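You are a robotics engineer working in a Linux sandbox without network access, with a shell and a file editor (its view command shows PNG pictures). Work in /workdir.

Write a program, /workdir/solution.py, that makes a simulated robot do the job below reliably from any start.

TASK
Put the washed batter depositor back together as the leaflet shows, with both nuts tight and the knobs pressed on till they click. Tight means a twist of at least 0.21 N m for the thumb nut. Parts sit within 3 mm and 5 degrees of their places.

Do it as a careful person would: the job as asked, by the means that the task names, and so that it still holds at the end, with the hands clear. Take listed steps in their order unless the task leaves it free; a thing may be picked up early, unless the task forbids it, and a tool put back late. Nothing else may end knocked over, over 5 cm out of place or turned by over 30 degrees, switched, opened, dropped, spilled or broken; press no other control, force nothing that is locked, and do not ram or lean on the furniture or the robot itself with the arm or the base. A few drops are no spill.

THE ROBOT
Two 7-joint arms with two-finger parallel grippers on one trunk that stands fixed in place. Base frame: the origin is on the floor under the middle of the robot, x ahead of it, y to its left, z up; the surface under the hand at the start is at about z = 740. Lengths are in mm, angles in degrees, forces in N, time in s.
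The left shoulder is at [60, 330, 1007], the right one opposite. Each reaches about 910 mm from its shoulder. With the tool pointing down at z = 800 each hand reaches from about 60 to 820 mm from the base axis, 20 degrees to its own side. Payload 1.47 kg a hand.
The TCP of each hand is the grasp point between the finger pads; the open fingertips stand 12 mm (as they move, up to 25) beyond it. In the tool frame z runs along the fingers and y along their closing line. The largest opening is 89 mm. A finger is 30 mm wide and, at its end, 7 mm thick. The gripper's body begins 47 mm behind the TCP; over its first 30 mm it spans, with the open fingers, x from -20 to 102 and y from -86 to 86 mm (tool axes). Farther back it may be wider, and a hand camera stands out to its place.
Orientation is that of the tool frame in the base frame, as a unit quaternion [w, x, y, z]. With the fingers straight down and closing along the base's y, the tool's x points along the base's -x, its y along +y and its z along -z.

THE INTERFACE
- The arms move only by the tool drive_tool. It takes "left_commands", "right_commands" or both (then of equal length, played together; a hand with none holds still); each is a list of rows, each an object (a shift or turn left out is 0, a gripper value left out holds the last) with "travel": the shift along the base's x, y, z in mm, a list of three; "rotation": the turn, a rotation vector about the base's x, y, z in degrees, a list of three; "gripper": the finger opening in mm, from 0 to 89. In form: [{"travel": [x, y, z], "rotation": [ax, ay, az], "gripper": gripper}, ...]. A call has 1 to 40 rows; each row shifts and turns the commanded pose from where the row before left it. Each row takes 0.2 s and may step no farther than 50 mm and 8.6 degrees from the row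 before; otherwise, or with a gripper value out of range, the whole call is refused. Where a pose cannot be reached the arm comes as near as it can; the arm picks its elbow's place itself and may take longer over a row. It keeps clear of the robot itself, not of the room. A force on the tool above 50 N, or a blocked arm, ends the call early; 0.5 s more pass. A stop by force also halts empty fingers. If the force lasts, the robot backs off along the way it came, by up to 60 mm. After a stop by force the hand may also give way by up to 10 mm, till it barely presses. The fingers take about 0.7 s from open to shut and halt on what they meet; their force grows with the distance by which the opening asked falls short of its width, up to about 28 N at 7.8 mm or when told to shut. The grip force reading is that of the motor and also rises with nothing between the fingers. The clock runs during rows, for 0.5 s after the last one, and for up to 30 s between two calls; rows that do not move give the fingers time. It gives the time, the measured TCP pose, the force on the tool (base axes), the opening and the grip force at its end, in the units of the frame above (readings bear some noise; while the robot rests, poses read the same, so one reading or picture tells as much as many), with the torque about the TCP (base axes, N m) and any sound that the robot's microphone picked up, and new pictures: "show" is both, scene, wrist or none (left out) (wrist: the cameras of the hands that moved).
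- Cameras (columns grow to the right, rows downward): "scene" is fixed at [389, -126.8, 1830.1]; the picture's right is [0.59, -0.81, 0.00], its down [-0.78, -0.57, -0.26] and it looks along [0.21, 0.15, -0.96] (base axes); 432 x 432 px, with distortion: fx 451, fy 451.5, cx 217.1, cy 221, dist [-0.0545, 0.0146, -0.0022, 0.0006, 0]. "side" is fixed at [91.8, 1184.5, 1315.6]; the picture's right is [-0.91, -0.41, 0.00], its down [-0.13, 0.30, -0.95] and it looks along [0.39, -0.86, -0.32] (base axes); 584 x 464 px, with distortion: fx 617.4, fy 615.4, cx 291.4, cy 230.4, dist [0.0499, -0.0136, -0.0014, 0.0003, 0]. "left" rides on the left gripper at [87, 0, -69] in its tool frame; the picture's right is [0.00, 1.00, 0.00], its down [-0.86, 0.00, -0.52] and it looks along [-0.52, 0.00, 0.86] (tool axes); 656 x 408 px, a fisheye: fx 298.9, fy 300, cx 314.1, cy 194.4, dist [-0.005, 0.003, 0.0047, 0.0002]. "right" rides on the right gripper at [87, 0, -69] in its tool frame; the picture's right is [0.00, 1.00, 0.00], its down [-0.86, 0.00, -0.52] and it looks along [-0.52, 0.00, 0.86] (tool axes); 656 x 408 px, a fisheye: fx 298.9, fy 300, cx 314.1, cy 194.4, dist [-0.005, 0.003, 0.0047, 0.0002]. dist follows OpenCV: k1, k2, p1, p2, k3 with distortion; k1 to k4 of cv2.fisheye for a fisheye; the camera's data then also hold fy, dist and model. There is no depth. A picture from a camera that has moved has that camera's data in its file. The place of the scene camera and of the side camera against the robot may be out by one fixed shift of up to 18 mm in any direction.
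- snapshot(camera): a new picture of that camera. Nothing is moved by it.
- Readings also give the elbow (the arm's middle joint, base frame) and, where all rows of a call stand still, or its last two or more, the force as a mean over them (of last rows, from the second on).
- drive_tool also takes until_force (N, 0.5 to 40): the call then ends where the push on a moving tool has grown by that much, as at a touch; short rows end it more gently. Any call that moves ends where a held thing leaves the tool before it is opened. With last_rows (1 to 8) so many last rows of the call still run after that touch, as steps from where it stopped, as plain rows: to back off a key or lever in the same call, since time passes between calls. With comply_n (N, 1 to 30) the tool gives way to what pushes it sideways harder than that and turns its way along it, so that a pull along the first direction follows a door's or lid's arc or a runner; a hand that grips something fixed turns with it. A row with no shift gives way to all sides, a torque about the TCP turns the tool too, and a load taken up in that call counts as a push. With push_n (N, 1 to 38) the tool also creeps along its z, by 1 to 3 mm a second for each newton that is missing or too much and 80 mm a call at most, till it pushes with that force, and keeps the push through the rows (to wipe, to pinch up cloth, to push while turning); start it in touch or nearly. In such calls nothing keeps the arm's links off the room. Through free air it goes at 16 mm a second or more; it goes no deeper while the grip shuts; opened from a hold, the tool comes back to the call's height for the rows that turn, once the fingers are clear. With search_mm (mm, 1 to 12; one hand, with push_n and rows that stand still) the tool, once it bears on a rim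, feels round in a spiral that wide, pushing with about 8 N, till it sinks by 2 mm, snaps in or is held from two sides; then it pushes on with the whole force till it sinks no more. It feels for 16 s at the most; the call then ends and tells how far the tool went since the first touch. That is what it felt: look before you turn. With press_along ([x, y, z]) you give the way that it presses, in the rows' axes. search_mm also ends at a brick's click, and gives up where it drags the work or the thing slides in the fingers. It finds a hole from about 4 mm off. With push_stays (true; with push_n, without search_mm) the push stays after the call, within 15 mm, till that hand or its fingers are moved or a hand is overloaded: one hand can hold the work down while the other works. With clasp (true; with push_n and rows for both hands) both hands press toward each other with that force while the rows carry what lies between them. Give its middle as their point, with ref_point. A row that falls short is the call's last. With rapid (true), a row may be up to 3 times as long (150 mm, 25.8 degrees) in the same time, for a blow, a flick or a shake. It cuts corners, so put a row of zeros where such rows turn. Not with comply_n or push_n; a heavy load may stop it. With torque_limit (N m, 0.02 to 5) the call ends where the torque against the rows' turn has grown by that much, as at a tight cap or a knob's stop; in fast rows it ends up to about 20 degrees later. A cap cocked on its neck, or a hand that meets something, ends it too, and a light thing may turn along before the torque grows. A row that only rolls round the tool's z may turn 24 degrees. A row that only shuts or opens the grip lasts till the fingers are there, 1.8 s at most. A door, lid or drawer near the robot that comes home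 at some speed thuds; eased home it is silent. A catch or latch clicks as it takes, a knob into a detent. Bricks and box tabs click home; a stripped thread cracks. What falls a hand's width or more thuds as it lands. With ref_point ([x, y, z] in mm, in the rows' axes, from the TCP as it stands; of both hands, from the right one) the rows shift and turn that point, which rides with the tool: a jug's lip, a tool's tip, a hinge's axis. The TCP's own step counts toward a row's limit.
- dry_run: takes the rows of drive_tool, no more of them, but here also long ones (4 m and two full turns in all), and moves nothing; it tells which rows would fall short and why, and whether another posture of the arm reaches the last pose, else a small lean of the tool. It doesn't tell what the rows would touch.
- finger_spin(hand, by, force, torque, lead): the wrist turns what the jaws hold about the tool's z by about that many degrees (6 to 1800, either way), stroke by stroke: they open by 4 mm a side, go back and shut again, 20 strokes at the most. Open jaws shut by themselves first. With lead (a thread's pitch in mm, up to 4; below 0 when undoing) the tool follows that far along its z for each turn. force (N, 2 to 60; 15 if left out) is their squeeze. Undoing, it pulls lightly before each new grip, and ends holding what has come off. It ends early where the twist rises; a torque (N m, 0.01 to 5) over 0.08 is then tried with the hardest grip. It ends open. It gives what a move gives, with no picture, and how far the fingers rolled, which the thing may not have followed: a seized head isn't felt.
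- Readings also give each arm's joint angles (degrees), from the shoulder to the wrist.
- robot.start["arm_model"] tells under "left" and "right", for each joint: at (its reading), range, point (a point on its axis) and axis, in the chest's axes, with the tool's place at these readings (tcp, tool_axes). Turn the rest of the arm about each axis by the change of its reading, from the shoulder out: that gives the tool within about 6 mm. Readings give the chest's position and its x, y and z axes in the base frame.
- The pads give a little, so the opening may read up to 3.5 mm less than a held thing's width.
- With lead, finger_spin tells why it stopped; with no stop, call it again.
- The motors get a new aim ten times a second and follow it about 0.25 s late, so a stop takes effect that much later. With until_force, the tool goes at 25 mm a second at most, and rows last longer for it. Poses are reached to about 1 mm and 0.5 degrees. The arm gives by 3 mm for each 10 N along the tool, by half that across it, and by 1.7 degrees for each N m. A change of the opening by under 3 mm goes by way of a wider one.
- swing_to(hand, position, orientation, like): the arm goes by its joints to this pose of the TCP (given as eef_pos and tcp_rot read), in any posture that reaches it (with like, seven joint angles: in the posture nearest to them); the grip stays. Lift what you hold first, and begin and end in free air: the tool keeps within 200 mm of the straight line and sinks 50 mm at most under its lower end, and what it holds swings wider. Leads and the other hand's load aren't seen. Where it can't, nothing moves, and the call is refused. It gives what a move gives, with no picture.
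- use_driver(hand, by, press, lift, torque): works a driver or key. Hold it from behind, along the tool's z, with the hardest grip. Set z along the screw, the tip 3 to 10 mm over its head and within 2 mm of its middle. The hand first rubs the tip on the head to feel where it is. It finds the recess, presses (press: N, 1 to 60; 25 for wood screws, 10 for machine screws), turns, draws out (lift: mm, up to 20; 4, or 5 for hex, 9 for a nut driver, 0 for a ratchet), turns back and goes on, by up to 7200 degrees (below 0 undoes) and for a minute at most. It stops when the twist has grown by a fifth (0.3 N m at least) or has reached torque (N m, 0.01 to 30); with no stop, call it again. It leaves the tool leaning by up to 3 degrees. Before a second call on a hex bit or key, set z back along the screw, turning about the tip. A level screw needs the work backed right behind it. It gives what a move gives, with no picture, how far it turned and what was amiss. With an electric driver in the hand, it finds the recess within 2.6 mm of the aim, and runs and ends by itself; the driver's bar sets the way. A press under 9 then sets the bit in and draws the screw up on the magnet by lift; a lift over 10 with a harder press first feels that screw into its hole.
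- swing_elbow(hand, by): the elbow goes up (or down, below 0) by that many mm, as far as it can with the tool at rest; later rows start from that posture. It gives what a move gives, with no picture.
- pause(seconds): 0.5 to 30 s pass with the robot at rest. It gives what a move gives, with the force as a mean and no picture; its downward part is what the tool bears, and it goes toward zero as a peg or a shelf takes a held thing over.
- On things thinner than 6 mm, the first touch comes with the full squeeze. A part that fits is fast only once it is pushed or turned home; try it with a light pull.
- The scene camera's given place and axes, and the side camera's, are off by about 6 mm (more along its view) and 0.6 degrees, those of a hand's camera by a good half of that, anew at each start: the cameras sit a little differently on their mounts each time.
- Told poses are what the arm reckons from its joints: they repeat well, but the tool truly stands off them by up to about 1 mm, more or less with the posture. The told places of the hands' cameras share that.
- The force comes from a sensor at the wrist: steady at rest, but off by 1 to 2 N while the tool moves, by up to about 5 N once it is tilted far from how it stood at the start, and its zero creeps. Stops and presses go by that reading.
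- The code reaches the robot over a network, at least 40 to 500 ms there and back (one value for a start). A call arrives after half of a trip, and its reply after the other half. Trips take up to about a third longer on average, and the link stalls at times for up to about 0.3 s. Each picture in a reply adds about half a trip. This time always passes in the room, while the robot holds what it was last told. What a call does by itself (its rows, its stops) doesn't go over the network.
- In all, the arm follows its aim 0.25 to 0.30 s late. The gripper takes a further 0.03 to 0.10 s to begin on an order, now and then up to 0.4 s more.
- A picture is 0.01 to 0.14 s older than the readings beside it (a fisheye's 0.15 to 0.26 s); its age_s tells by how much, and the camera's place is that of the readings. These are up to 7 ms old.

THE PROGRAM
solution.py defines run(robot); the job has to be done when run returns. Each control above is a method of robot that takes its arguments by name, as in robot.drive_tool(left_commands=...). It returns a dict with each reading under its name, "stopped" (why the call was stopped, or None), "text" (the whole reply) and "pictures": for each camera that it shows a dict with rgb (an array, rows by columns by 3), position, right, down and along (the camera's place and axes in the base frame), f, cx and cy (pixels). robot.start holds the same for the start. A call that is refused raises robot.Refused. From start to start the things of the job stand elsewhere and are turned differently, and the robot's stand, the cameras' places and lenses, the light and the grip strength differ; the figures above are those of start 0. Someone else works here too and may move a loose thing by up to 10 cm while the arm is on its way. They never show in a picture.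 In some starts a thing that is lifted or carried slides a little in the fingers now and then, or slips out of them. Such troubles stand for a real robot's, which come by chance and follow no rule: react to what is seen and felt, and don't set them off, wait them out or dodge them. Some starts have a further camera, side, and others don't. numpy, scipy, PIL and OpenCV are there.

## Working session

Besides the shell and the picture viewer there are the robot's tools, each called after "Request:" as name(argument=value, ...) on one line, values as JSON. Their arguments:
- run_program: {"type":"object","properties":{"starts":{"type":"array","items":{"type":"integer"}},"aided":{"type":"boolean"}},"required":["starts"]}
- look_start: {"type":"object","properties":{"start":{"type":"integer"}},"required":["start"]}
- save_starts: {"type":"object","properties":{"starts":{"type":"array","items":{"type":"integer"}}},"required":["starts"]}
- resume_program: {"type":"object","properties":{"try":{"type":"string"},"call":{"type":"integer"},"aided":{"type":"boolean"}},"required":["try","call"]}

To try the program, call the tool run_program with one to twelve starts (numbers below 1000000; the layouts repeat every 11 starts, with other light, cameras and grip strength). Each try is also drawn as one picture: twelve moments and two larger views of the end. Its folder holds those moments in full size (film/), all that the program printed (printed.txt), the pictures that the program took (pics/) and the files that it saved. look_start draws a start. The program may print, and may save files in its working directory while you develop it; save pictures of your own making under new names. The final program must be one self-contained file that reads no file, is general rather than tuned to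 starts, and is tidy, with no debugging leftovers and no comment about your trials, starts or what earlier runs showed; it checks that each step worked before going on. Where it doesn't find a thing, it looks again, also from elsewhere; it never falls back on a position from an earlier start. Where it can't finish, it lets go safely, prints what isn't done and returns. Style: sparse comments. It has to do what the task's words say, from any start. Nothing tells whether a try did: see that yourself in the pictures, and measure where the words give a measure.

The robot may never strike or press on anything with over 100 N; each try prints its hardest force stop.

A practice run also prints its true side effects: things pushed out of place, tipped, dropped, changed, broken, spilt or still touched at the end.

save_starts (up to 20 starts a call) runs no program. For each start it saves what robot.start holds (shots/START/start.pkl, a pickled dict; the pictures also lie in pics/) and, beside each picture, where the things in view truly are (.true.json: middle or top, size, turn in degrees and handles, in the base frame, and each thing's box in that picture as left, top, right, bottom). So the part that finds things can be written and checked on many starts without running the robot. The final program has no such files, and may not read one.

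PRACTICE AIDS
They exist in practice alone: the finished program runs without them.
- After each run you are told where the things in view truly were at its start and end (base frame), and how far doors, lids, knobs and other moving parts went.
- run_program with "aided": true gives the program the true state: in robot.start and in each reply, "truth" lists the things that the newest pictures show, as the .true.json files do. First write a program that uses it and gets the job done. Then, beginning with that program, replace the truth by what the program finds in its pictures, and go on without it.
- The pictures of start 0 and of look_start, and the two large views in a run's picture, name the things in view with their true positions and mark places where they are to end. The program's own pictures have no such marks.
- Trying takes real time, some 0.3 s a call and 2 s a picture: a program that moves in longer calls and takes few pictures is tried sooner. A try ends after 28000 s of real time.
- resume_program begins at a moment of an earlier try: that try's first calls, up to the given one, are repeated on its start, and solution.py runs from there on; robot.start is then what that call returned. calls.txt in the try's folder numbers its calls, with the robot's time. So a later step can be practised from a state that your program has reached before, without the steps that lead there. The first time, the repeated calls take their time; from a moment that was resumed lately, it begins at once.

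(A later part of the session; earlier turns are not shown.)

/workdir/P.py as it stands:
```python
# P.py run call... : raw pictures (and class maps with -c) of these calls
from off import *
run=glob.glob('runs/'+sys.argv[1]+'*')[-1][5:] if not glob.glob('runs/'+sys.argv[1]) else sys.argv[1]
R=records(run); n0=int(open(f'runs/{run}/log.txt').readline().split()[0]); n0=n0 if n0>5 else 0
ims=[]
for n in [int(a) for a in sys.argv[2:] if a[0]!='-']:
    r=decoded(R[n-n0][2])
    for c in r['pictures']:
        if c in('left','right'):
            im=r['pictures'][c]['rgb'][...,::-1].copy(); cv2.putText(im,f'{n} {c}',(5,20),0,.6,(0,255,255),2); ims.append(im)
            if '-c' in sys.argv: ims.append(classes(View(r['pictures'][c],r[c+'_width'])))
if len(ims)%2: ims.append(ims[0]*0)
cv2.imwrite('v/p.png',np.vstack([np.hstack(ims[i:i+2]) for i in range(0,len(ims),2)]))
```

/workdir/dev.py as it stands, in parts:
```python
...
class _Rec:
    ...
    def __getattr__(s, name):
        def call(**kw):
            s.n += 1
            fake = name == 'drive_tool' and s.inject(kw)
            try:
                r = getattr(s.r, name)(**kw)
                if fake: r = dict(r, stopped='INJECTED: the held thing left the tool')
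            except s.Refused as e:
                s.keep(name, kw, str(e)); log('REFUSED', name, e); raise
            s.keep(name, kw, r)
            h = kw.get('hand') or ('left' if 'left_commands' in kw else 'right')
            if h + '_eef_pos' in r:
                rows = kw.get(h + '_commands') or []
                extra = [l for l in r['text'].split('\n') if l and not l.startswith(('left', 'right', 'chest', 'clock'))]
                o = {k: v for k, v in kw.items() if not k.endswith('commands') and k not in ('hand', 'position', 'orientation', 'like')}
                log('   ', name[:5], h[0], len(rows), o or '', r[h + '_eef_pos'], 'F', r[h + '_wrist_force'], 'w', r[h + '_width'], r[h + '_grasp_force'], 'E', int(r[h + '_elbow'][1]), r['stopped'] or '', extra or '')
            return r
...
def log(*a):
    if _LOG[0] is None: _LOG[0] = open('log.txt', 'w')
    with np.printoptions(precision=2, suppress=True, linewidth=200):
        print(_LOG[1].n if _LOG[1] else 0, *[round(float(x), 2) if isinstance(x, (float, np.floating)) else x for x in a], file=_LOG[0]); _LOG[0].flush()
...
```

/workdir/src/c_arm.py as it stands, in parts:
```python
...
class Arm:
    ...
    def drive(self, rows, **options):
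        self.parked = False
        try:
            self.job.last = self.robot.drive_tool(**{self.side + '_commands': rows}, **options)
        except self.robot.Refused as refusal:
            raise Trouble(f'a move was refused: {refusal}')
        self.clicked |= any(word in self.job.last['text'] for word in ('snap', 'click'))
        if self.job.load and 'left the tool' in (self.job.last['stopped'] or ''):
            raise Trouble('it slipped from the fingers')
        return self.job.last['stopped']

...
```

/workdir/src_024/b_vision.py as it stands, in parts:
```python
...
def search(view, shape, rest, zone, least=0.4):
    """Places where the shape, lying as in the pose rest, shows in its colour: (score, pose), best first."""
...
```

Request:
run_program(starts=[66,67,68,69,70,71,72,73,74,78], aided=true)

```text
start 66: the program ran to its end; ended at 3003 s after 1353 calls; force stops 0; side effects: none; picture: runs/024_start66/film.png
truly, at the start (base frame, mm): nozzle middle [584.0, -50.0, 757.0], turned 10.0 degrees; seal ring middle [436.0, 208.0, 743.0], turned -164.0 degrees; barrel middle [502.0, 320.0, 772.0], turned 96.0 degrees; piston middle [505.0, 390.0, 792.0], turned -132.0 degrees; nozzle middle [537.0, 155.0, 762.0], turned 76.0 degrees; seal ring middle [446.0, -207.0, 743.0], turned 72.0 degrees; barrel middle [655.0, 441.0, 772.0], turned 47.0 degrees; piston middle [612.0, 361.0, 792.0], turned 122.0 degrees; nozzle middle [598.0, 49.0, 762.0], turned 139.0 degrees; seal ring middle [589.0, -5.0, 743.0], turned 10.0 degrees; barrel middle [736.0, 363.0, 772.0], turned -138.0 degrees; piston middle [770.0, 143.0, 792.0], turned 53.0 degrees; clamp plate middle [678.0, -242.0, 760.0], turned 0.0 degrees; push bar middle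 [680.0, -315.0, 760.0], turned 6.0 degrees; knob middle [504.0, -138.0, 750.0], turned 168.0 degrees; knob middle [469.0, 96.0, 750.0], turned -28.0 degrees
truly, at the end (base frame, mm): nozzle middle [678.0, 20.0, 800.0], turned -33.0 degrees; seal ring middle [679.0, 83.0, 812.0], turned 66.0 degrees; barrel middle [678.0, -42.0, 847.0], turned 111.0 degrees; piston middle [678.0, -42.0, 867.0], turned -71.0 degrees; nozzle middle [678.0, 82.0, 800.0], turned -51.0 degrees; seal ring middle [678.0, -41.0, 812.0], turned -86.0 degrees; barrel middle [678.0, 20.0, 847.0], turned 77.0 degrees; piston middle [679.0, 83.0, 867.0], turned 116.0 degrees; nozzle middle [678.0, -41.0, 800.0], turned 102.0 degrees; seal ring middle [678.0, 21.0, 812.0], turned -6.0 degrees; barrel middle [679.0, 82.0, 847.0], turned -160.0 degrees; piston middle [679.0, 21.0, 867.0], turned 7.0 degrees; clamp plate middle [679.0, 21.0, 869.0], turned 90.0 degrees; push bar middle [679.0, 21.0, 904.0], turned 90.0 degrees; knob middle [678.0, -42.0, 918.0], turned 167.0 degrees; knob middle [679.0, 83.0, 918.0], turned -141.0 degrees

start 67: the program ran to its end; ended at 2089 s after 912 calls; force stops 0; side effects: none; picture: runs/024_start67/film.png
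truly, at the start (base frame, mm): nozzle middle [736.0, 509.0, 762.0], turned -55.0 degrees; seal ring middle [422.0, 70.0, 743.0], turned -41.0 degrees; barrel middle [808.0, 253.0, 772.0], turned -72.0 degrees; piston middle [514.0, 345.0, 792.0], turned -22.0 degrees; nozzle middle [557.0, 172.0, 762.0], turned -91.0 degrees; seal ring middle [614.0, 169.0, 743.0], turned 118.0 degrees; barrel middle [595.0, 559.0, 772.0], turned 148.0 degrees; piston middle [601.0, 452.0, 792.0], turned 102.0 degrees; nozzle middle [572.0, 243.0, 762.0], turned 39.0 degrees; seal ring middle [576.0, 288.0, 743.0], turned -164.0 degrees; barrel middle [449.0, 294.0, 772.0], turned 9.0 degrees; piston middle [445.0, 500.0, 792.0], turned -28.0 degrees; clamp plate middle [678.0, -142.0, 760.0], turned 0.0 degrees; push bar middle [660.0, -212.0, 760.0], turned 6.0 degrees; knob middle [593.0, 104.0, 750.0], turned -117.0 degrees; knob middle [542.0, -7.0, 750.0], turned -172.0 degrees
truly, at the end (base frame, mm): nozzle middle [678.0, 58.0, 800.0], turned 154.0 degrees; seal ring middle [678.0, 58.0, 812.0], turned -53.0 degrees; barrel middle [678.0, 58.0, 847.0], turned -169.0 degrees; piston middle [514.0, 345.0, 792.0], turned -22.0 degrees; nozzle middle [679.0, 119.0, 800.0], turned -76.0 degrees; seal ring middle [678.0, 182.0, 812.0], turned -1.0 degrees; barrel middle [679.0, 120.0, 847.0], turned 111.0 degrees; piston middle [601.0, 452.0, 792.0], turned 102.0 degrees; nozzle middle [679.0, 181.0, 800.0], turned 39.0 degrees; seal ring middle [679.0, 119.0, 812.0], turned 157.0 degrees; barrel middle [679.0, 181.0, 847.0], turned -112.0 degrees; piston middle [445.0, 500.0, 792.0], turned -28.0 degrees; clamp plate middle [678.0, 120.0, 869.0], turned -90.0 degrees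; push bar middle [636.0, -228.0, 759.0], turned -23.0 degrees; knob middle [587.0, 102.0, 750.0], turned -117.0 degrees; knob middle [542.0, -7.0, 750.0], turned -172.0 degrees
GAVE UP a barrel could not be fitted

start 68: the program ran to its end; ended at 1865 s after 840 calls; force stops 0; side effects: none; picture: runs/024_start68/film.png
truly, at the start (base frame, mm): nozzle middle [753.0, 189.0, 762.0], turned 102.0 degrees; seal ring middle [378.0, 209.0, 743.0], turned -127.0 degrees; barrel middle [699.0, 382.0, 772.0], turned -135.0 degrees; piston middle [549.0, 554.0, 792.0], turned 26.0 degrees; nozzle middle [783.0, 89.0, 762.0], turned -153.0 degrees; seal ring middle [498.0, -107.0, 743.0], turned 9.0 degrees; barrel middle [547.0, 385.0, 772.0], turned -10.0 degrees; piston middle [530.0, 485.0, 792.0], turned -10.0 degrees; nozzle middle [663.0, 471.0, 762.0], turned 110.0 degrees; seal ring middle [580.0, -43.0, 743.0], turned -78.0 degrees; barrel middle [564.0, 197.0, 772.0], turned 93.0 degrees; piston middle [805.0, 357.0, 792.0], turned 85.0 degrees; clamp plate middle [678.0, -192.0, 760.0], turned 0.0 degrees; push bar middle [661.0, -259.0, 760.0], turned 3.0 degrees; knob middle [603.0, 102.0, 750.0], turned 70.0 degrees; knob middle [538.0, -301.0, 750.0], turned 52.0 degrees
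truly, at the end (base frame, mm): nozzle middle [678.0, 8.0, 800.0], turned 5.0 degrees; seal ring middle [679.0, 132.0, 812.0], turned 130.0 degrees; barrel middle [679.0, 70.0, 847.0], turned 112.0 degrees; piston middle [679.0, 133.0, 867.0], turned -19.0 degrees; nozzle middle [679.0, 132.0, 800.0], turned 5.0 degrees; seal ring middle [678.0, 9.0, 812.0], turned -21.0 degrees; barrel middle [679.0, 132.0, 847.0], turned -115.0 degrees; piston middle [679.0, 70.0, 867.0], turned 28.0 degrees; nozzle middle [678.0, 70.0, 800.0], turned 87.0 degrees; seal ring middle [678.0, 71.0, 812.0], turned -62.0 degrees; barrel middle [679.0, 8.0, 847.0], turned 101.0 degrees; piston middle [679.0, 9.0, 867.0], turned 2.0 degrees; clamp plate middle [679.0, 71.0, 869.0], turned 90.0 degrees; push bar middle [679.0, 71.0, 904.0], turned 90.0 degrees; knob middle [679.0, 133.0, 918.0], turned 154.0 degrees; knob middle [679.0, 9.0, 918.0], turned 81.0 degrees

start 69: the program ran to its end; ended at 1304 s after 605 calls; force stops 0; side effects: none; picture: runs/024_start69/film.png
truly, at the start (base frame, mm): nozzle middle [578.0, -95.0, 768.0], turned 97.0 degrees; seal ring middle [513.0, -103.0, 743.0], turned 115.0 degrees; barrel middle [683.0, 338.0, 772.0], turned 109.0 degrees; piston middle [417.0, -39.0, 792.0], turned -130.0 degrees; nozzle middle [795.0, 53.0, 762.0], turned -32.0 degrees; seal ring middle [508.0, -405.0, 743.0], turned 140.0 degrees; barrel middle [620.0, 202.0, 772.0], turned 176.0 degrees; piston middle [402.0, 183.0, 792.0], turned 89.0 degrees; nozzle middle [747.0, 218.0, 762.0], turned 160.0 degrees; seal ring middle [593.0, -101.0, 743.0], turned 180.0 degrees; barrel middle [475.0, 114.0, 772.0], turned 138.0 degrees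; piston middle [860.0, 248.0, 792.0], turned 113.0 degrees; clamp plate middle [678.0, -392.0, 760.0], turned 0.0 degrees; push bar middle [654.0, -462.0, 760.0], turned 7.0 degrees; knob middle [568.0, 13.0, 750.0], turned -173.0 degrees; knob middle [588.0, -316.0, 750.0], turned -19.0 degrees
truly, at the end (base frame, mm): nozzle middle [678.0, -192.0, 800.0], turned 164.0 degrees; seal ring middle [679.0, -192.0, 812.0], turned -14.0 degrees; barrel middle [678.0, -68.0, 847.0], turned 42.0 degrees; piston middle [416.0, -39.0, 792.0], turned -130.0 degrees; nozzle middle [678.0, -129.0, 800.0], turned -75.0 degrees; seal ring middle [678.0, -130.0, 812.0], turned 63.0 degrees; barrel middle [669.0, -117.0, 852.0], turned -168.0 degrees; piston middle [402.0, 183.0, 792.0], turned 89.0 degrees; nozzle middle [678.0, -68.0, 800.0], turned 93.0 degrees; seal ring middle [678.0, -68.0, 812.0], turned 97.0 degrees; barrel middle [678.0, -192.0, 847.0], turned 136.0 degrees; piston middle [860.0, 248.0, 792.0], turned 113.0 degrees; clamp plate middle [766.0, -167.0, 748.0], turned -99.0 degrees; push bar middle [654.0, -462.0, 760.0], turned 7.0 degrees; knob middle [568.0, 13.0, 750.0], turned -173.0 degrees; knob middle [588.0, -316.0, 750.0], turned -19.0 degrees
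GAVE UP a barrel could not be fitted

start 70: the program ran to its end; ended at 1986 s after 880 calls; force stops 0; side effects: none; picture: runs/024_start70/film.png
truly, at the start (base frame, mm): nozzle middle [486.0, 3.0, 762.0], turned 80.0 degrees; seal ring middle [491.0, -183.0, 743.0], turned -8.0 degrees; barrel middle [506.0, 99.0, 772.0], turned -45.0 degrees; piston middle [809.0, 269.0, 792.0], turned -174.0 degrees; nozzle middle [526.0, 338.0, 762.0], turned 178.0 degrees; seal ring middle [464.0, 181.0, 743.0], turned 2.0 degrees; barrel middle [737.0, 316.0, 772.0], turned 157.0 degrees; piston middle [732.0, 397.0, 792.0], turned -72.0 degrees; nozzle middle [735.0, 119.0, 762.0], turned -141.0 degrees; seal ring middle [437.0, 254.0, 743.0], turned -102.0 degrees; barrel middle [628.0, 304.0, 772.0], turned -91.0 degrees; piston middle [523.0, 402.0, 792.0], turned -2.0 degrees; clamp plate middle [678.0, -292.0, 760.0], turned 0.0 degrees; push bar middle [702.0, -358.0, 760.0], turned 2.0 degrees; knob middle [634.0, -206.0, 750.0], turned 84.0 degrees; knob middle [777.0, -149.0, 750.0], turned 52.0 degrees
truly, at the end (base frame, mm): nozzle middle [679.0, -92.0, 800.0], turned 20.0 degrees; seal ring middle [678.0, -92.0, 812.0], turned -93.0 degrees; barrel middle [678.0, 32.0, 847.0], turned -45.0 degrees; piston middle [678.0, -31.0, 867.0], turned 126.0 degrees; nozzle middle [678.0, -30.0, 800.0], turned 171.0 degrees; seal ring middle [678.0, 33.0, 812.0], turned -60.0 degrees; barrel middle [678.0, -92.0, 847.0], turned 171.0 degrees; piston middle [679.0, -92.0, 867.0], turned -109.0 degrees; nozzle middle [678.0, 32.0, 800.0], turned 62.0 degrees; seal ring middle [677.0, -29.0, 812.0], turned 88.0 degrees; barrel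 middle [678.0, -30.0, 847.0], turned -77.0 degrees; piston middle [678.0, 31.0, 867.0], turned -10.0 degrees; clamp plate middle [677.0, -30.0, 869.0], turned 90.0 degrees; push bar middle [678.0, -30.0, 904.0], turned 90.0 degrees; knob middle [678.0, -31.0, 918.0], turned -73.0 degrees; knob middle [678.0, 31.0, 918.0], turned -13.0 degrees

start 71: the program ran to its end; ended at 2712 s after 1094 calls; force stops 1, the hardest at 50 N; side effects: none; picture: runs/024_start71/film.png
truly, at the start (base frame, mm): nozzle middle [615.0, 232.0, 762.0], turned 73.0 degrees; seal ring middle [788.0, 28.0, 743.0], turned -160.0 degrees; barrel middle [536.0, 135.0, 772.0], turned 66.0 degrees; piston middle [446.0, 245.0, 792.0], turned 101.0 degrees; nozzle middle [761.0, 104.0, 762.0], turned -167.0 degrees; seal ring middle [777.0, 265.0, 743.0], turned 145.0 degrees; barrel middle [537.0, 254.0, 772.0], turned 84.0 degrees; piston middle [651.0, 478.0, 792.0], turned -56.0 degrees; nozzle middle [754.0, 251.0, 762.0], turned 139.0 degrees; seal ring middle [568.0, 421.0, 743.0], turned -85.0 degrees; barrel middle [664.0, 616.0, 772.0], turned 91.0 degrees; piston middle [822.0, 411.0, 792.0], turned -31.0 degrees; clamp plate middle [678.0, -142.0, 760.0], turned 0.0 degrees; push bar middle [658.0, -207.0, 760.0], turned 1.0 degrees; knob middle [449.0, 149.0, 750.0], turned 175.0 degrees; knob middle [598.0, -64.0, 750.0], turned -50.0 degrees
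truly, at the end (base frame, mm): nozzle middle [677.0, 120.0, 800.0], turned -17.0 degrees; barrel middle [677.0, 120.0, 847.0], turned 59.0 degrees; piston middle [446.0, 245.0, 792.0], turned 101.0 degrees; nozzle middle [677.0, 58.0, 800.0], turned 95.0 degrees; seal ring middle [677.0, 59.0, 812.0], turned 54.0 degrees; barrel middle [677.0, 182.0, 847.0], turned 84.0 degrees; piston middle [651.0, 478.0, 792.0], turned -56.0 degrees; nozzle middle [677.0, 182.0, 800.0], turned -3.0 degrees; seal ring middle [678.0, 182.0, 812.0], turned 11.0 degrees; barrel middle [677.0, 58.0, 847.0], turned 110.0 degrees; piston middle [822.0, 411.0, 792.0], turned -31.0 degrees; clamp plate middle [462.0, -39.0, 767.0], turned 90.0 degrees; push bar middle [658.0, -207.0, 760.0], turned 1.0 degrees; knob middle [449.0, 149.0, 750.0], turned 175.0 degrees; knob middle [594.0, -50.0, 750.0], turned -54.0 degrees; knob middle [577.0, 0.0, 750.0], turned -6.0 degrees
GAVE UP a plate could not be fitted

start 72: the program ran to its end; ended at 2180 s after 983 calls; force stops 0; side effects: none; picture: runs/024_start72/film.png
truly, at the start (base frame, mm): nozzle middle [476.0, 123.0, 762.0], turned 135.0 degrees; seal ring middle [742.0, -88.0, 743.0], turned 90.0 degrees; barrel middle [775.0, 325.0, 772.0], turned 118.0 degrees; piston middle [695.0, 330.0, 792.0], turned -175.0 degrees; nozzle middle [566.0, -18.0, 762.0], turned 59.0 degrees; seal ring middle [583.0, 288.0, 743.0], turned 72.0 degrees; barrel middle [700.0, 395.0, 772.0], turned 99.0 degrees; piston middle [613.0, 482.0, 792.0], turned 148.0 degrees; nozzle middle [627.0, 360.0, 762.0], turned 111.0 degrees; seal ring middle [516.0, 225.0, 743.0], turned 89.0 degrees; barrel middle [835.0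, 187.0, 772.0], turned -159.0 degrees; piston middle [481.0, 296.0, 792.0], turned 116.0 degrees; clamp plate middle [678.0, -292.0, 760.0], turned 0.0 degrees; push bar middle [678.0, -358.0, 760.0], turned -2.0 degrees; knob middle [778.0, -217.0, 750.0], turned 29.0 degrees; knob middle [828.0, -131.0, 750.0], turned -141.0 degrees
truly, at the end (base frame, mm): nozzle middle [678.0, 33.0, 800.0], turned 158.0 degrees; barrel middle [678.0, -30.0, 847.0], turned 110.0 degrees; piston middle [678.0, -91.0, 867.0], turned 148.0 degrees; nozzle middle [679.0, -92.0, 800.0], turned 1.0 degrees; seal ring middle [678.0, -30.0, 812.0], turned 101.0 degrees; barrel middle [678.0, 33.0, 847.0], turned 92.0 degrees; piston middle [678.0, -30.0, 867.0], turned 111.0 degrees; nozzle middle [678.0, -30.0, 800.0], turned 103.0 degrees; seal ring middle [678.0, 33.0, 812.0], turned -2.0 degrees; barrel middle [678.0, -92.0, 847.0], turned 129.0 degrees; piston middle [678.0, 33.0, 867.0], turned 161.0 degrees; clamp plate middle [678.0, -30.0, 869.0], turned 90.0 degrees; push bar middle [678.0, -29.0, 904.0], turned 90.0 degrees; knob middle [678.0, -30.0, 918.0], turned -44.0 degrees; knob middle [678.0, 33.0, 918.0], turned 174.0 degrees; knob middle [678.0, -91.0, 918.0], turned 163.0 degrees

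start 73: the program ran to its end; ended at 3000 s after 1142 calls; force stops 0; side effects: none; picture: runs/024_start73/film.png
truly, at the start (base frame, mm): nozzle middle [454.0, 30.0, 762.0], turned 110.0 degrees; seal ring middle [541.0, -89.0, 743.0], turned 19.0 degrees; barrel middle [520.0, 174.0, 772.0], turned 133.0 degrees; piston middle [564.0, 540.0, 792.0], turned 38.0 degrees; nozzle middle [599.0, 431.0, 762.0], turned 138.0 degrees; seal ring middle [584.0, 56.0, 743.0], turned 72.0 degrees; barrel middle [387.0, 133.0, 772.0], turned 26.0 degrees; piston middle [782.0, 203.0, 792.0], turned 133.0 degrees; nozzle middle [740.0, 74.0, 762.0], turned 152.0 degrees; seal ring middle [438.0, -134.0, 743.0], turned -40.0 degrees; barrel middle [754.0, 396.0, 772.0], turned -92.0 degrees; piston middle [692.0, 368.0, 792.0], turned 172.0 degrees; clamp plate middle [678.0, -192.0, 760.0], turned 0.0 degrees; push bar middle [677.0, -266.0, 760.0], turned -1.0 degrees; knob middle [791.0, -89.0, 750.0], turned -94.0 degrees; knob middle [470.0, -53.0, 750.0], turned -60.0 degrees
truly, at the end (base frame, mm): nozzle middle [679.0, 70.0, 800.0], turned 12.0 degrees; seal ring middle [679.0, 70.0, 812.0], turned -33.0 degrees; barrel middle [679.0, 70.0, 847.0], turned 44.0 degrees; piston middle [564.0, 540.0, 792.0], turned 38.0 degrees; nozzle middle [678.0, 132.0, 800.0], turned 123.0 degrees; seal ring middle [679.0, 131.0, 812.0], turned -24.0 degrees; barrel middle [678.0, 131.0, 847.0], turned 26.0 degrees; piston middle [782.0, 203.0, 792.0], turned 133.0 degrees; nozzle middle [679.0, 7.0, 800.0], turned -97.0 degrees; seal ring middle [678.0, 8.0, 812.0], turned 44.0 degrees; barrel middle [679.0, 7.0, 847.0], turned -130.0 degrees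; piston middle [692.0, 368.0, 792.0], turned 172.0 degrees; clamp plate middle [679.0, 70.0, 869.0], turned 90.0 degrees; push bar middle [677.0, -266.0, 760.0], turned -1.0 degrees; knob middle [791.0, -89.0, 750.0], turned -94.0 degrees; knob middle [470.0, -53.0, 750.0], turned -60.0 degrees

start 74: the program ran to its end; ended at 1603 s after 736 calls; force stops 0; side effects: none; picture: runs/024_start74/film.png
truly, at the start (base frame, mm): nozzle middle [523.0, 453.0, 762.0], turned 56.0 degrees; seal ring middle [760.0, 232.0, 743.0], turned -130.0 degrees; barrel middle [451.0, 228.0, 772.0], turned 71.0 degrees; piston middle [785.0, 418.0, 792.0], turned -121.0 degrees; nozzle middle [596.0, 138.0, 762.0], turned 176.0 degrees; seal ring middle [557.0, 203.0, 743.0], turned 118.0 degrees; barrel middle [763.0, 152.0, 772.0], turned -159.0 degrees; piston middle [667.0, 436.0, 792.0], turned 102.0 degrees; nozzle middle [546.0, 69.0, 762.0], turned 71.0 degrees; seal ring middle [568.0, -56.0, 743.0], turned 44.0 degrees; barrel middle [492.0, 361.0, 772.0], turned 48.0 degrees; piston middle [613.0, 549.0, 792.0], turned 5.0 degrees; clamp plate middle [677.0, -197.0, 760.0], turned -1.0 degrees; push bar middle [692.0, -271.0, 760.0], turned -2.0 degrees; knob middle [738.0, -116.0, 750.0], turned 53.0 degrees; knob middle [763.0, 80.0, 750.0], turned 150.0 degrees
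truly, at the end (base frame, mm): nozzle middle [677.0, 8.0, 800.0], turned 71.0 degrees; seal ring middle [677.0, 8.0, 812.0], turned -117.0 degrees; barrel middle [678.0, 8.0, 847.0], turned 146.0 degrees; piston middle [678.0, 8.0, 867.0], turned 179.0 degrees; nozzle middle [678.0, 69.0, 800.0], turned 49.0 degrees; seal ring middle [677.0, 133.0, 812.0], turned 119.0 degrees; barrel middle [677.0, 70.0, 847.0], turned 50.0 degrees; piston middle [678.0, 70.0, 867.0], turned 139.0 degrees; nozzle middle [678.0, 132.0, 800.0], turned 86.0 degrees; seal ring middle [678.0, 70.0, 812.0], turned -39.0 degrees; barrel middle [677.0, 133.0, 847.0], turned 33.0 degrees; piston middle [678.0, 132.0, 867.0], turned -65.0 degrees; clamp plate middle [678.0, 70.0, 869.0], turned 90.0 degrees; push bar middle [678.0, 70.0, 904.0], turned 90.0 degrees; knob middle [678.0, 70.0, 918.0], turned -14.0 degrees; knob middle [678.0, 8.0, 918.0], turned 67.0 degrees

start 78: the program ran to its end; ended at 3000 s after 1178 calls; force stops 0; side effects: none; picture: runs/024_start78/film.png
truly, at the start (base frame, mm): nozzle middle [736.0, 509.0, 762.0], turned -55.0 degrees; seal ring middle [422.0, 70.0, 743.0], turned -41.0 degrees; barrel middle [808.0, 253.0, 772.0], turned -72.0 degrees; piston middle [514.0, 345.0, 792.0], turned -22.0 degrees; nozzle middle [557.0, 172.0, 762.0], turned -91.0 degrees; seal ring middle [614.0, 169.0, 743.0], turned 118.0 degrees; barrel middle [595.0, 559.0, 772.0], turned 148.0 degrees; piston middle [601.0, 452.0, 792.0], turned 102.0 degrees; nozzle middle [572.0, 243.0, 762.0], turned 39.0 degrees; seal ring middle [576.0, 288.0, 743.0], turned -164.0 degrees; barrel middle [449.0, 294.0, 772.0], turned 9.0 degrees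; piston middle [445.0, 500.0, 792.0], turned -28.0 degrees; clamp plate middle [678.0, -142.0, 760.0], turned 0.0 degrees; push bar middle [660.0, -212.0, 760.0], turned 6.0 degrees; knob middle [593.0, 104.0, 750.0], turned -117.0 degrees; knob middle [542.0, -7.0, 750.0], turned -172.0 degrees
truly, at the end (base frame, mm): nozzle middle [677.0, 58.0, 800.0], turned 132.0 degrees; seal ring middle [678.0, 120.0, 812.0], turned -32.0 degrees; barrel middle [677.0, 58.0, 847.0], turned -162.0 degrees; piston middle [600.0, 156.0, 754.0], turned -89.0 degrees; nozzle middle [677.0, 120.0, 800.0], turned -76.0 degrees; seal ring middle [677.0, 182.0, 812.0], turned -1.0 degrees; barrel middle [677.0, 182.0, 847.0], turned 132.0 degrees; piston middle [677.0, 120.0, 867.0], turned 58.0 degrees; nozzle middle [678.0, 182.0, 800.0], turned 40.0 degrees; seal ring middle [678.0, 58.0, 812.0], turned 122.0 degrees; barrel middle [677.0, 120.0, 847.0], turned -103.0 degrees; piston middle [677.0, 182.0, 867.0], turned -65.0 degrees; clamp plate middle [678.0, 121.0, 869.0], turned 90.0 degrees; push bar middle [660.0, -212.0, 760.0], turned 6.0 degrees; knob middle [593.0, 104.0, 750.0], turned -117.0 degrees; knob middle [542.0, -7.0, 750.0], turned -172.0 degrees
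```

```bash
cd /workdir; cat > S <<'E'
#!/bin/bash
# S runprefix: one line per run with its troubles
for r in runs/$1*; do echo "== $r $(tail -1 $r/log.txt)"; awk '/CHECKPOINT/{k=$3} /DROP/{printf "%s:DROP-%s ",$1,$3} /TROUBLE/{$2="";s=$0; sub(/^[0-9]+ +/,"",s); if (s!=last || NR-ln>200) printf "%s:%s[%s] ",$1,k,substr(s,1,22); else printf "+"; last=s; ln=NR} /leant/{printf "%s:LEANT ",$1} /REFUSED|Error|GAVE/{printf "%s ",substr($0,1,50)} END{print ""}' $r/log.txt | cut -c1-${2:-700}; done
E
./S 024
```

```text
== runs/024_start66 1354 cpu 315.01
211:ring[it slipped from the fi] 386:DROP-plate 386:plate[it slipped from the fi] 445:DROP-nut +557:DROP-piston +++711:DROP-bar +757:DROP-knob +970:knob[it was not found, or t] 1119:knob[it was not found, or t] 1266:knob[it was not found, or t] 
== runs/024_start67 912 cpu 655.54
79:DROP-nut 79:nozzle[it slipped from the fi] 394:DROP-barrel 394:barrel[it slipped from the fi] 407:barrel[it is not where it was] ++517:barrel[it has moved] 537:barrel[it is not where it was] 705:plate[it slipped from the fi] 735:DROP-plate +747:nut[it does not sit in its] ++840:barrel[it is not where it was] +++++909 GAVE UP a barrel could not be fitted 3 x barre 
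== runs/024_start68 840 cpu 200.58
136:DROP-nozzle 136:nozzle[it slipped from the fi] 333:DROP-barrel 333:barrel[it slipped from the fi] 491:DROP-nut 491:nut[it slipped from the fi] 597:DROP-piston +762:DROP-knob 762:knob[it slipped from the fi] 
== runs/024_start69 605 cpu 341.01
91:DROP-nut 91:nozzle[it slipped from the fi] 222:DROP-ring +367:DROP-plate 367:plate[it slipped from the fi] 378:plate[it does not sit in its] +399:barrel[it is not where it was] 467:barrel[it was not found, or t] 486:barrel[it has moved] +518:barrel[it is not where it was] +++++603 GAVE UP a barrel could not be fitted 1 x barre 
== runs/024_start70 880 cpu 223.11
83:DROP-knob 83:nozzle[it slipped from the fi] 282:DROP-barrel 282:barrel[it slipped from the fi] 457:DROP-nut 457:nut[it slipped from the fi] 566:DROP-piston +633:piston[it is not where it was] 712:DROP-bar 712:bar[it slipped from the fi] 750:bar[the arm fell short] 
== runs/024_start71 1094 cpu 707.72
192:ring[it slipped from the fi] 210:DROP-ring +331:DROP-barrel +374:DROP-plate +405:plate[the hand met something] +518:plate[the arm fell short] 552:plate[it slipped from the fi] 571:plate[it was not found, or t] 669:plate[it has slid too far] 813:plate[it was not found, or t] 943:plate[it was not found, or t] 1077:plate[it was not found, or t] 1088:plate[it is not where it was] 1092 GAVE UP a plate could not be fitted 1 x plate 
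== runs/024_start72 983 cpu 297.92
293:DROP-barrel 293:barrel[it slipped from the fi] 374:DROP-plate +394:plate[the hand met something] +510:plate[it is stuck] 514:plate[again it slipped from ] 662:DROP-piston 662:piston[it slipped from the fi] 793:DROP-bar +807:bar[it was not found, or t] 899:DROP-knob 899:knob[it slipped from the fi] 
== runs/024_start73 1143 cpu 471.76
107:DROP-nozzle 107:nozzle[it slipped from the fi] 259:nozzle[it does not go into it] 557:DROP-nut 557:nut[it slipped from the fi] 582:nut[it was not found, or t] +++++++
== runs/024_start74 736 cpu 150.82
395:DROP-plate 395:plate[it slipped from the fi] 498:DROP-nut +575:DROP-piston +
== runs/024_start78 1179 cpu 644.91
80:DROP-nut 80:nozzle[it slipped from the fi] 89:nozzle[there is no room for t] 224:ring[it has moved] 337:DROP-barrel 337:barrel[it slipped from the fi] 382:barrel[it has moved] +495:barrel[it is not where it was] 513:barrel[it has moved] +609:barrel[it is not where it was] 908:piston[the arm cannot go that] +++++++++++1039:DROP-piston 1039:piston[it slipped from the fi] +1118:piston[it was not found, or t] 
```

```bash
cd /workdir; cat > B <<'E'
#!/bin/bash
# B run from to: brief lines
./C $1 $2 $3 | grep -v "^[0-9]*     " | sed -e 's/np.float64//g; s/array//g' | tr -s ' ' | cut -c1-${4:-150}
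E
chmod +x B; ./B 024_start66 745 830 | head -40; python3 P.py 024_start66 762 764 766 768
```

```text
748 sight 1 [521.5 -61.06 739.81] 0.99 free [521.58 -61.69 738.79] 1.71 1.0
748 plan knob [521.5 -61.06 750.51] 0 right 4.6 [90. 6.] 35 -62.0 [-0.01 6. ] 0 
750 sight 2 [521.67 -61.17 739.81] 0.98 free [521.63 -61.75 739.23] 2.21 0.99
753 grip knob 24.1 27.5 [ 0.43 -0.38 0.09]
754 in hand [-0.48 -0.05 0.04] -0.52 1.0
757 DROP knob 4
757 TROUBLE it slipped from the fingers
765 in slot knob [-0.7 0.29 -3.39] 0.11 0.0
765 in slot knob [-1.03 0.38 -2.91] 0.06 0.0
765 in slot knob [-1.02 0.2 -2.21] 0.25 0.0
765 seek knob [606.8 -48.4] [(([469.32, 96.72, 750.51]), 0, (1.77)), (([ 503.63, -137.25, 750.51]), 0, 1.3)]
767 in slot knob [ 0.16 -0.11 12.62] 0.11 0.0
767 in slot knob [0.01 0.03 8.27] 0.06 0.0
767 in slot knob [0. 0. 0.] 0.0 0.0
767 seek knob [590. -90.] [(([469.32, 96.72, 750.51]), 0, (1.77)), (([ 503.41, -137.28, 750.51]), 0, 1.3)]
774 in slot knob [ 0.3 -0.04 9.86] 0.06 0.0
774 in slot knob [-0.54 0.09 -2.94] 0.03 0.0
774 in slot knob [-0.78 0.03 -3.59] 0.08 0.0
774 seek knob [590. 100.] [(([ 503.5 , -136.88, 750.27]), 0, (1.72)), (([468.95, 97.28, 750.51]), 0, 1.3)]
779 in slot knob [-0.04 -0.12 4. ] 0.06 0.0
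779 in slot knob [-0.02 -0.08 11.63] 0.14 0.0
779 in slot knob [ 0.14 -0.15 -2.71] 0.47 0.0
779 seek knob [790. -90.] [(([ 503.5 , -136.88, 750.27]), 0, (1.72)), (([468.95, 97.28, 750.51]), 0, 1.3)]
784 in slot knob [0.22 0.05 3.97] 0.12 0.0
784 in slot knob [0. 0. 0.] 0.0 0.0
784 in slot knob [0. 0. 0.] 0.0 0.0
784 seek knob [400. -90.] [(([ 504.35, -136.56, 750.51]), 0, 1.3), (([468.95, 97.28, 750.51]), 0, 1.3)]
789 in slot knob [-0.28 -0.41 -5.97] 0.23 0.0
789 in slot knob [ 0.22 -0.09 15.64] 0.35 0.0
789 in slot knob [0.03 0.07 1.36] 0.1 0.0
789 seek knob [ 590. -280.] [(([ 503.63, -136.41, 750.51]), 0, (1.89)), (([468.95, 97.28, 750.51]), 0, 1.3)]
794 in slot knob [ 0.09 -0.21 4.94] 0.14 0.0
794 in slot knob [0. 0. 0.] 0.0 0.0
794 in slot knob [-0.46 -0.15 7.16] 0.22 0.0
794 seek knob [790. 100.] [(([ 503.63, -136.41, 750.51]), 0, (1.89)), (([468.95, 97.28, 750.51]), 0, 1.3)]
799 in slot knob [0. 0. 0.] 0.0 0.0
799 in slot knob [0. 0. 0.] 0.0 0.0
799 in slot knob [-0.01 -0.02 -0.25] 0.1 0.0
799 seek knob [400. 100.] [(([ 503.63, -136.41, 750.51]), 0, (1.89)), (([469.8 , 96.69, 750.51]), 0, 1.3)]
801 in slot knob [0.18 0.1 8.05] 0.34 0.0Traceback (most recent call last):
  File "/workdir/P.py", line 13, in <module>
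    cv2.imwrite('v/p.png',np.vstack([np.hstack(ims[i:i+2]) for i in range(0,len(ims),2)]))
                          ~~~~~~~~~^^^^^^^^^^^^^^^^^^^^^^^^^^^^^^^^^^^^^^^^^^^^^^^^^^^^^^
    return _nx.concatenate(arrs, 0, dtype=dtype, casting=casting)
           ~~~~~~~~~~~~~~~^^^^^^^^^^^^^^^^^^^^^^^^^^^^^^^^^^^^^^^
ValueError: need at least one array to concatenate
```

```bash
cd /workdir; ./B 024_start73 550 600 | head -30; ./B 024_start78 900 925; ./C 024_start78 903 909 | cut -c1-200
```

```text
553 grip nut 28.1 23.9 [-0.31 -0.13 -0.64]
554 in hand [-0.15 -0.03 0.47] 0.18 1.0
557 DROP nut 6
557 TROUBLE it slipped from the fingers
565 in slot nut [-0.2 0.4 0.53] 0.25 0.0
565 seek nut [648.2 70. ] []
567 in slot nut [-0.36 -0.14 3.28] 0.33 0.0
567 seek nut [590. 148.] []
573 in slot nut [ 0.74 -0.39 4.2 ] 0.2 0.0
573 seek nut [590. -42.] []
578 seek nut [790. 148.] [(([738.12, 68.35, 749.58]), 0, (1.63))]
578 CHECKPOINT nut 1 1407.5
582 TROUBLE it was not found, or there is no way to take it
588 in slot nut [ 0.22 0.2 -1.88] 0.22 0.0
588 seek nut [700.2 125.4] [(([736.45, 68.43, 749.48]), 0, 1.3)]
590 in slot nut [-0.03 0.04 3.51] 0.25 0.0
590 seek nut [790. 148.] [(([738.83, 68.29, 749.58]), 0, 1.3)]
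592 in slot nut [-0.61 -0.18 2.96] 0.35 0.0
592 seek nut [590. 148.] [(([738.83, 68.29, 749.58]), 0, 1.3)]
597 in slot nut [ 0.2 -0.13 2.71] 0.28 0.0
597 seek nut [790. -42.] [(([738.18, 65.08, 749.48]), 0, 1.3)]
599 in slot nut [0.15 0.32 8.75] 0.27 0.0
599 seek nut [590. -42.] [(([738.18, 65.08, 749.48]), 0, 1.3)]
902 in slot nut [-0.05 -0.12 0.21] 0.85 1.0
902 CHECKPOINT piston 3 2445.1
902 plan piston [514.42 346.13 789.46] 0 left 0.5 [0. 0.] 26 0.0 [-127.49 0. ] 0 
908 TROUBLE the arm cannot go that way
912 CHECKPOINT piston 3 2460.8
912 plan piston [514.42 346.13 789.46] 0 left 0.5 [0. 0.] 26 0.0 [-127.49 0. ] 0 
918 TROUBLE the arm cannot go that way
922 CHECKPOINT piston 3 2475.6
922 plan piston [514.42 346.13 789.46] 0 left 0.5 [0. 0.] 26 0.0 [-127.49 0. ] 0 
903     swing r 0  [669.4, -7.0, 948.6] F [0.5, -0.6, -0.5] w 48.8 0.0 E -227  
904     swing r 0  [669.3, -7.3, 948.4] F [0.6, -0.4, -0.6] w 48.8 0.0 E -218  
905     swing r 0  [669.8, -7.4, 948.7] F [-0.1, -1.0, 0.0] w 48.8 0.1 E -215  
906     swing r 0  [669.7, -7.2, 948.3] F [0.5, -0.3, -0.7] w 48.8 0.1 E -218  
907     swing r 0  [669.8, -7.4, 948.3] F [0.5, -0.5, -0.7] w 48.8 0.0 E -215  
908     swing r 0  [669.7, -7.3, 948.4] F [0.8, -0.6, -0.6] w 48.8 0.1 E -218  
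908 TROUBLE the arm cannot go that way
909     pause r 0 {'seconds': 2} [669.6, -7.3, 948.5] F [0.6, -0.2, -0.8] w 48.8 0.0 E -218  
```

```bash
cd /workdir; cat > w30.py <<'E'
from off import *
import os,re
for d in sorted(glob.glob('runs/0[12]*')):
    run=os.path.basename(d)
    if not os.path.exists(d+'/log.txt'): continue
    L=open(d+'/log.txt').read().split('\n'); out=[]; carries=sum(' grip ' in l for l in L)
    for i,l in enumerate(L):
        if ('left the tool' in l and 'INJECTED' not in l and 'drive' in l) :
            g=[k for k in range(i) if '  grip ' in L[k]]
            if not g: continue
            g=g[-1]; kind=L[g].split()[2]; calls=[x for x in L[g:i+1] if ' drive ' in x]
            if any('DROP' in x for x in L[g:i+1]): continue
            P=[np.array(eval(re.search(r'\[[-\d., ]+\]',x).group())) for x in calls]
            rows=int(l.split()[3]); row=re.search(r'in row (\d+)',l)
            dist=sum(np.linalg.norm(a-b) for a,b in zip(P,P[1:]))
            out.append(f'{kind}@{P[-1].round().astype(int).tolist()} c{len(calls)} r{row and row.group(1)}/{rows} d{dist:.0f}'.replace(', ',','))
    if out: print(run,carries,'; '.join(out))
E
python3 w30.py
```

```text
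016_start1 20 nut@[440,75,804] c3 r1/2 d150
016_start4 8 barrel@[737,314,1001] c2 r6/6 d153
019_start2 23 nut@[676,-51,938] c13 r7/7 d2678; nut@[680,-50,949] c2 r4/4 d40; nut@[675,-44,924] c5 r2/5 d19; nut@[679,-50,948] c2 r4/4 d40; nut@[678,-51,962] c4 r3/3 d52; nut@[679,-51,942] c2 r4/4 d31; nut@[679,-50,942] c2 r4/4 d31; nut@[680,-52,947] c2 r4/4 d37; nut@[680,-47,958] c4 r3/3 d50; nut@[679,-49,947] c3 r5/5 d38
020_start23 15 nozzle@[713,326,978] c4 r11/24 d370; ring@[568,62,864] c4 r16/26 d241; barrel@[703,97,918] c4 r12/14 d283
020_start30 24 nut@[591,-102,934] c4 r13/18 d365
021_start34 27 barrel@[499,447,844] c3 r10/40 d177; knob@[541,-7,855] c4 r1/16 d89
021_start41 21 nut@[502,-9,804] c4 r24/24 d336
021_start43 21 nut@[563,-38,874] c4 r1/8 d105; nut@[565,-38,800] c3 r1/5 d31; piston@[574,84,985] c3 r33/38 d464
022_start45 33 nut@[496,60,792] c4 r10/18 d218
022_start46 12 barrel@[699,383,847] c2 r4/4 d30
022_start47 14 nut@[774,-135,838] c4 r1/23 d74; ring@[561,-144,846] c4 r24/30 d314
022_start50 25 bar@[577,-361,788] c3 r8/37 d130
023_start56 35 barrel@[480,301,900] c3 r25/38 d317; nut@[608,221,924] c4 r32/37 d243; nut@[468,96,791] c3 r11/26 d204; nut@[472,130,785] c3 r9/21 d110; piston@[472,317,854] c3 r12/36 d212
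023_start59 28 nut@[489,20,800] c3 r17/17 d69
023_start60 35 piston@[510,148,910] c3 r30/40 d438; piston@[533,259,928] c3 r25/33 d288; knob@[459,147,797] c3 r3/18 d40; knob@[573,122,916] c4 r10/17 d234
023_start62 31 nut@[611,-7,802] c2 r4/4 d29; nut@[610,-6,803] c2 r4/4 d30; plate@[558,86,907] c3 r9/11 d160; nut@[434,310,801] c3 r1/17 d30; nut@[522,61,817] c3 r3/4 d48
023_start63 14 plate@[679,-139,921] c4 r5/16 d158
023_start65 15 plate@[659,-78,926] c4 r1/26 d94; plate@[621,-112,904] c4 r5/25 d107
024_start66 30 ring@[515,30,796] c3 r21/30 d276; piston@[648,80,993] c3 r17/18 d263; piston@[653,-32,992] c3 r19/20 d307
024_start67 16 plate@[655,-6,939] c4 r9/9 d220
024_start71 15 ring@[615,220,888] c4 r16/22 d292
024_start72 28 plate@[546,-181,914] c5 r9/11 d240
024_start78 24 piston@[573,157,878] c3 r5/9 d89
```

```bash
cd /workdir; ./B 024_start67 394 420 | head -14;  ./B 024_start67 700 760 | head -40; python3 P.py 024_start67 402 407 713 743 747 757
```

```text
394 DROP barrel 17
394 TROUBLE it slipped from the fingers
398 CHECKPOINT barrel 1 803.6
402 in slot barrel [ 0.51 -0.14 3.64] 0.82 0.9
402 in slot barrel [ 0.73 -0.74 0.24] 1.0 1.0
402 CHECKPOINT barrel 1 811.8
402 plan barrel [794.06 165.45 764.06] 85 left 26.73 [-7.12 18. ] 57 None [-142.5 18. ] -85.09 [423.57 2.74]
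407 sight 1 [839.94 163.11 758.05] 0.45 free [839.85 163.08 757.64] 78.71 0.46
407 TROUBLE it is not where it was
411 CHECKPOINT barrel 1 826.6
416 in slot barrel [ 0.33 -0.69 -0.93] 0.76 0.97
416 in slot barrel [ 0.6 -0.85 0.09] 1.0 1.0
416 CHECKPOINT barrel 1 834.7
416 plan barrel [793.88 165.16 764.06] 82 left 22.15 [-6.36 18. ] 57 None [-157.5 -47.43] -17 [408.86 -4.61]
701 grip plate 54.0 19.4 [-0.54 -0.03 0.27]
702 in hand [0.14 0.17 0.16] 0.1 0.78
705 TROUBLE it slipped from the fingers
713 flat [((0.94), ([ 685.04, -137.05, 763.34]), ([-0.4, -1.2, 44.4])), ((0.93), ([ 685.04, -137.05, 763.34]), ([-0.4, -1.1, 44.4])), ((0.93), ([ 685.
713 seek plate [654.7 -5.5] [(([ 685.04, -137.05, 763.34]), 1, (1.94))]
713 CHECKPOINT plate 1 1538.0
719 in slot barrel [ 0.7 -0.39 1.56] 0.77 0.94
719 in slot barrel [ 0.9 -0.6 0.15] 1.0 1.0
719 in slot barrel [ 0.84 -0.49 0.26] 0.91 0.82
719 CHECKPOINT plate 1 1554.3
719 plan plate [ 685.04 -137.05 763.34] 1 left 2.0 [-45.56 24.82] 65 0.0 [-90.03 24. ] 0 
725 sight 1 [ 684.26 -138.15 755.34] 0.95 free [ 684.4 -138.33 756.08] 0.61 1.0
725 plan plate [ 684.09 -138.16 763.34] 1 left 5.8 [-45.78 24.82] 65 0.0 [-90.03 24. ] 0 
727 sight 2 [ 684.25 -138.12 755.34] 0.93 free [ 684.39 -138.26 755.94] 0.92 1.0
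731 grip plate 54.0 19.7 [-0.33 0.65 0.06]
732 in hand [ 0.82 -0.11 -0.58] -1.04 0.84
735 DROP plate 14
735 TROUBLE it slipped from the fingers
743 flat [((0.71), ([678.84, 119.14, 873.97]), ([-0. , 0.4, 0.2])), ((0.71), ([678.84, 119.14, 873.96]), ([-0. , 0.5, 0.2])), ((0.63), ([678.84, 119.1
743 in slot plate [-0.1 -1.44 -0.1 ] 0.79 0.89
743 seek plate [677.9 116.8] []
743 CHECKPOINT nut 2 1594.9
745 in slot barrel [ 0.07 -0.08 3.66] 0.2 0.84
747 in slot barrel [-2.02 1.22 1.26] 0.25 0.76
747 TROUBLE it does not sit in its place
753 in slot nut [ 0.1 -0. -0.21] 0.14 0.0
753 in slot nut [-0.16 0.16 1.18] 0.25 0.0
753 seek nut [642. 73.4] [(([572.83, 55.25, 749.93]), 0, 1.3)]
755 in slot nut [ 0.22 -0.48 6.03] 0.17 0.0
755 in slot nut [-0.03 0.16 1.97] 0.13 0.0
755 seek nut [590. 2.] [(([572.82, 55.08, 749.93]), 0, 1.3)]
757 in slot nut [-0. 0.14 -1.83] 0.23 0.0
757 in slot nut [ 0.28 -0.97 3.08] 0.23 0.0
757 seek nut [590. 192.] [(([572.62, 55.64, 749.93]), 0, 1.3)]
759 in slot nut [-0.07 -0.7 1.45] 0.2 0.0
759 in slot nut [0. 0. 0.] 0.0 0.0
759 seek nut [790. 2.] [(([572.62, 55.64, 749.93]), 0, 1.3)]
```

```bash
cd /workdir; ./B 024_start69 367 520 | grep -v "seek\|in slot\|CHECK" | head -30; python3 P.py 024_start69 375 378 399 486
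```

```text
367 DROP plate 10
367 TROUBLE it slipped from the fingers
375 flat [((0.79), ([ 769.12, -166.04, 752.27]), ([ 21.4, -1.5, 169.9])), ((0.78), ([ 769.12, -166.03, 752.26]), ([ 21.4, -1.5, 169.9])), ((0.61), ([ 
378 TROUBLE it does not sit in its place
385 TROUBLE it does not sit in its place
395 plan barrel [674.29 -98.52 846.24] 84 right 10.86 [88.58 42. ] 57 None [-97.5 -41.98] 0 [ 548.59 -110.72]
399 sight 1 [675.46 -51.29 841.26] 0.0 free [675.46 -51.29 841.26] 83.98 0.0
399 TROUBLE it is not where it was
417 plan barrel [461.79 -37.86 764.24] 83 right 11.55 [ 48.17 -18. ] 57 None [82.5 64.75] 0 [ 528.09 -114.5 ]
422 sight 1 [430.08 -73.5 761.04] 0.86 free [429.36 -74.35 759.48] 84.85 0.92
422 plan barrel [461.85 -38.42 765.08] 85 right 15.35 [ 47.83 -18. ] 57 None [82.5 67.12] 0 [ 528.06 -114.77]
424 sight 2 [429.92 -73.78 759.95] 0.74 free [429.59 -74.21 759.36] 84.43 0.8
428 grip barrel 44.8 24.1 [0.05 0.42 0.84]
429 in hand [0.07 0.14 0.98] -0.4 0.48
433 in hand [-2.2 -0.15 1.15] -0.64 0.61
433 SLID
438 plan barrel [530.8 -99.53 788.61] 0 right 0.47 [82.5 0. ] 49 -62.0 [-89.87 0. ] 0 
443 sight 1 [530.74 -99.82 741.11] 0.81 free [531.03 -97.18 741.35] 3.14 0.91
443 plan barrel [530.74 -99.82 788.61] 0 right 4.0 [82.5 0. ] 49 -62.0 [-89.87 0. ] 0 
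445 sight 2 [ 530.73 -100.05 741.11] 0.77 free [530.8 -99.4 741.86] 0.36 0.8
448 grip barrel 38.0 19.4 [-0.43 0.35 0.62]
449 in hand [ 0.35 -0.03 -0.51] 0.67 0.92
453 in hand [ 0.11 0.04 -0.17] 0.23 0.84
458 lowered [ 0.63 -0.01 -0.51] [0.4 0.3 0.5]
467 TROUBLE it was not found, or there is no way to take it
477 plan barrel [ 734.37 -387.16 764.24] 91 right 22.23 [-3.34 0. ] 49.0 None [-75. -0.] 91.46 [521.33 -67.65]
481 sight 1 [ 688.68 -384.08 769.68] 0.59 free [ 689.37 -384.43 772.22] 101.6 0.57
481 plan barrel [ 735.24 -383.72 760.3 ] 101 right 26.03 [0.44 0. ] 57.0 None [-75. -0.] 101.39 [526.07 -85.32]
486 sight 2 [ 688.69 -384.14 769.63] 0.41 free [ 689.79 -384.73 773.76] 101.81 0.46
486 TROUBLE it has moved
```

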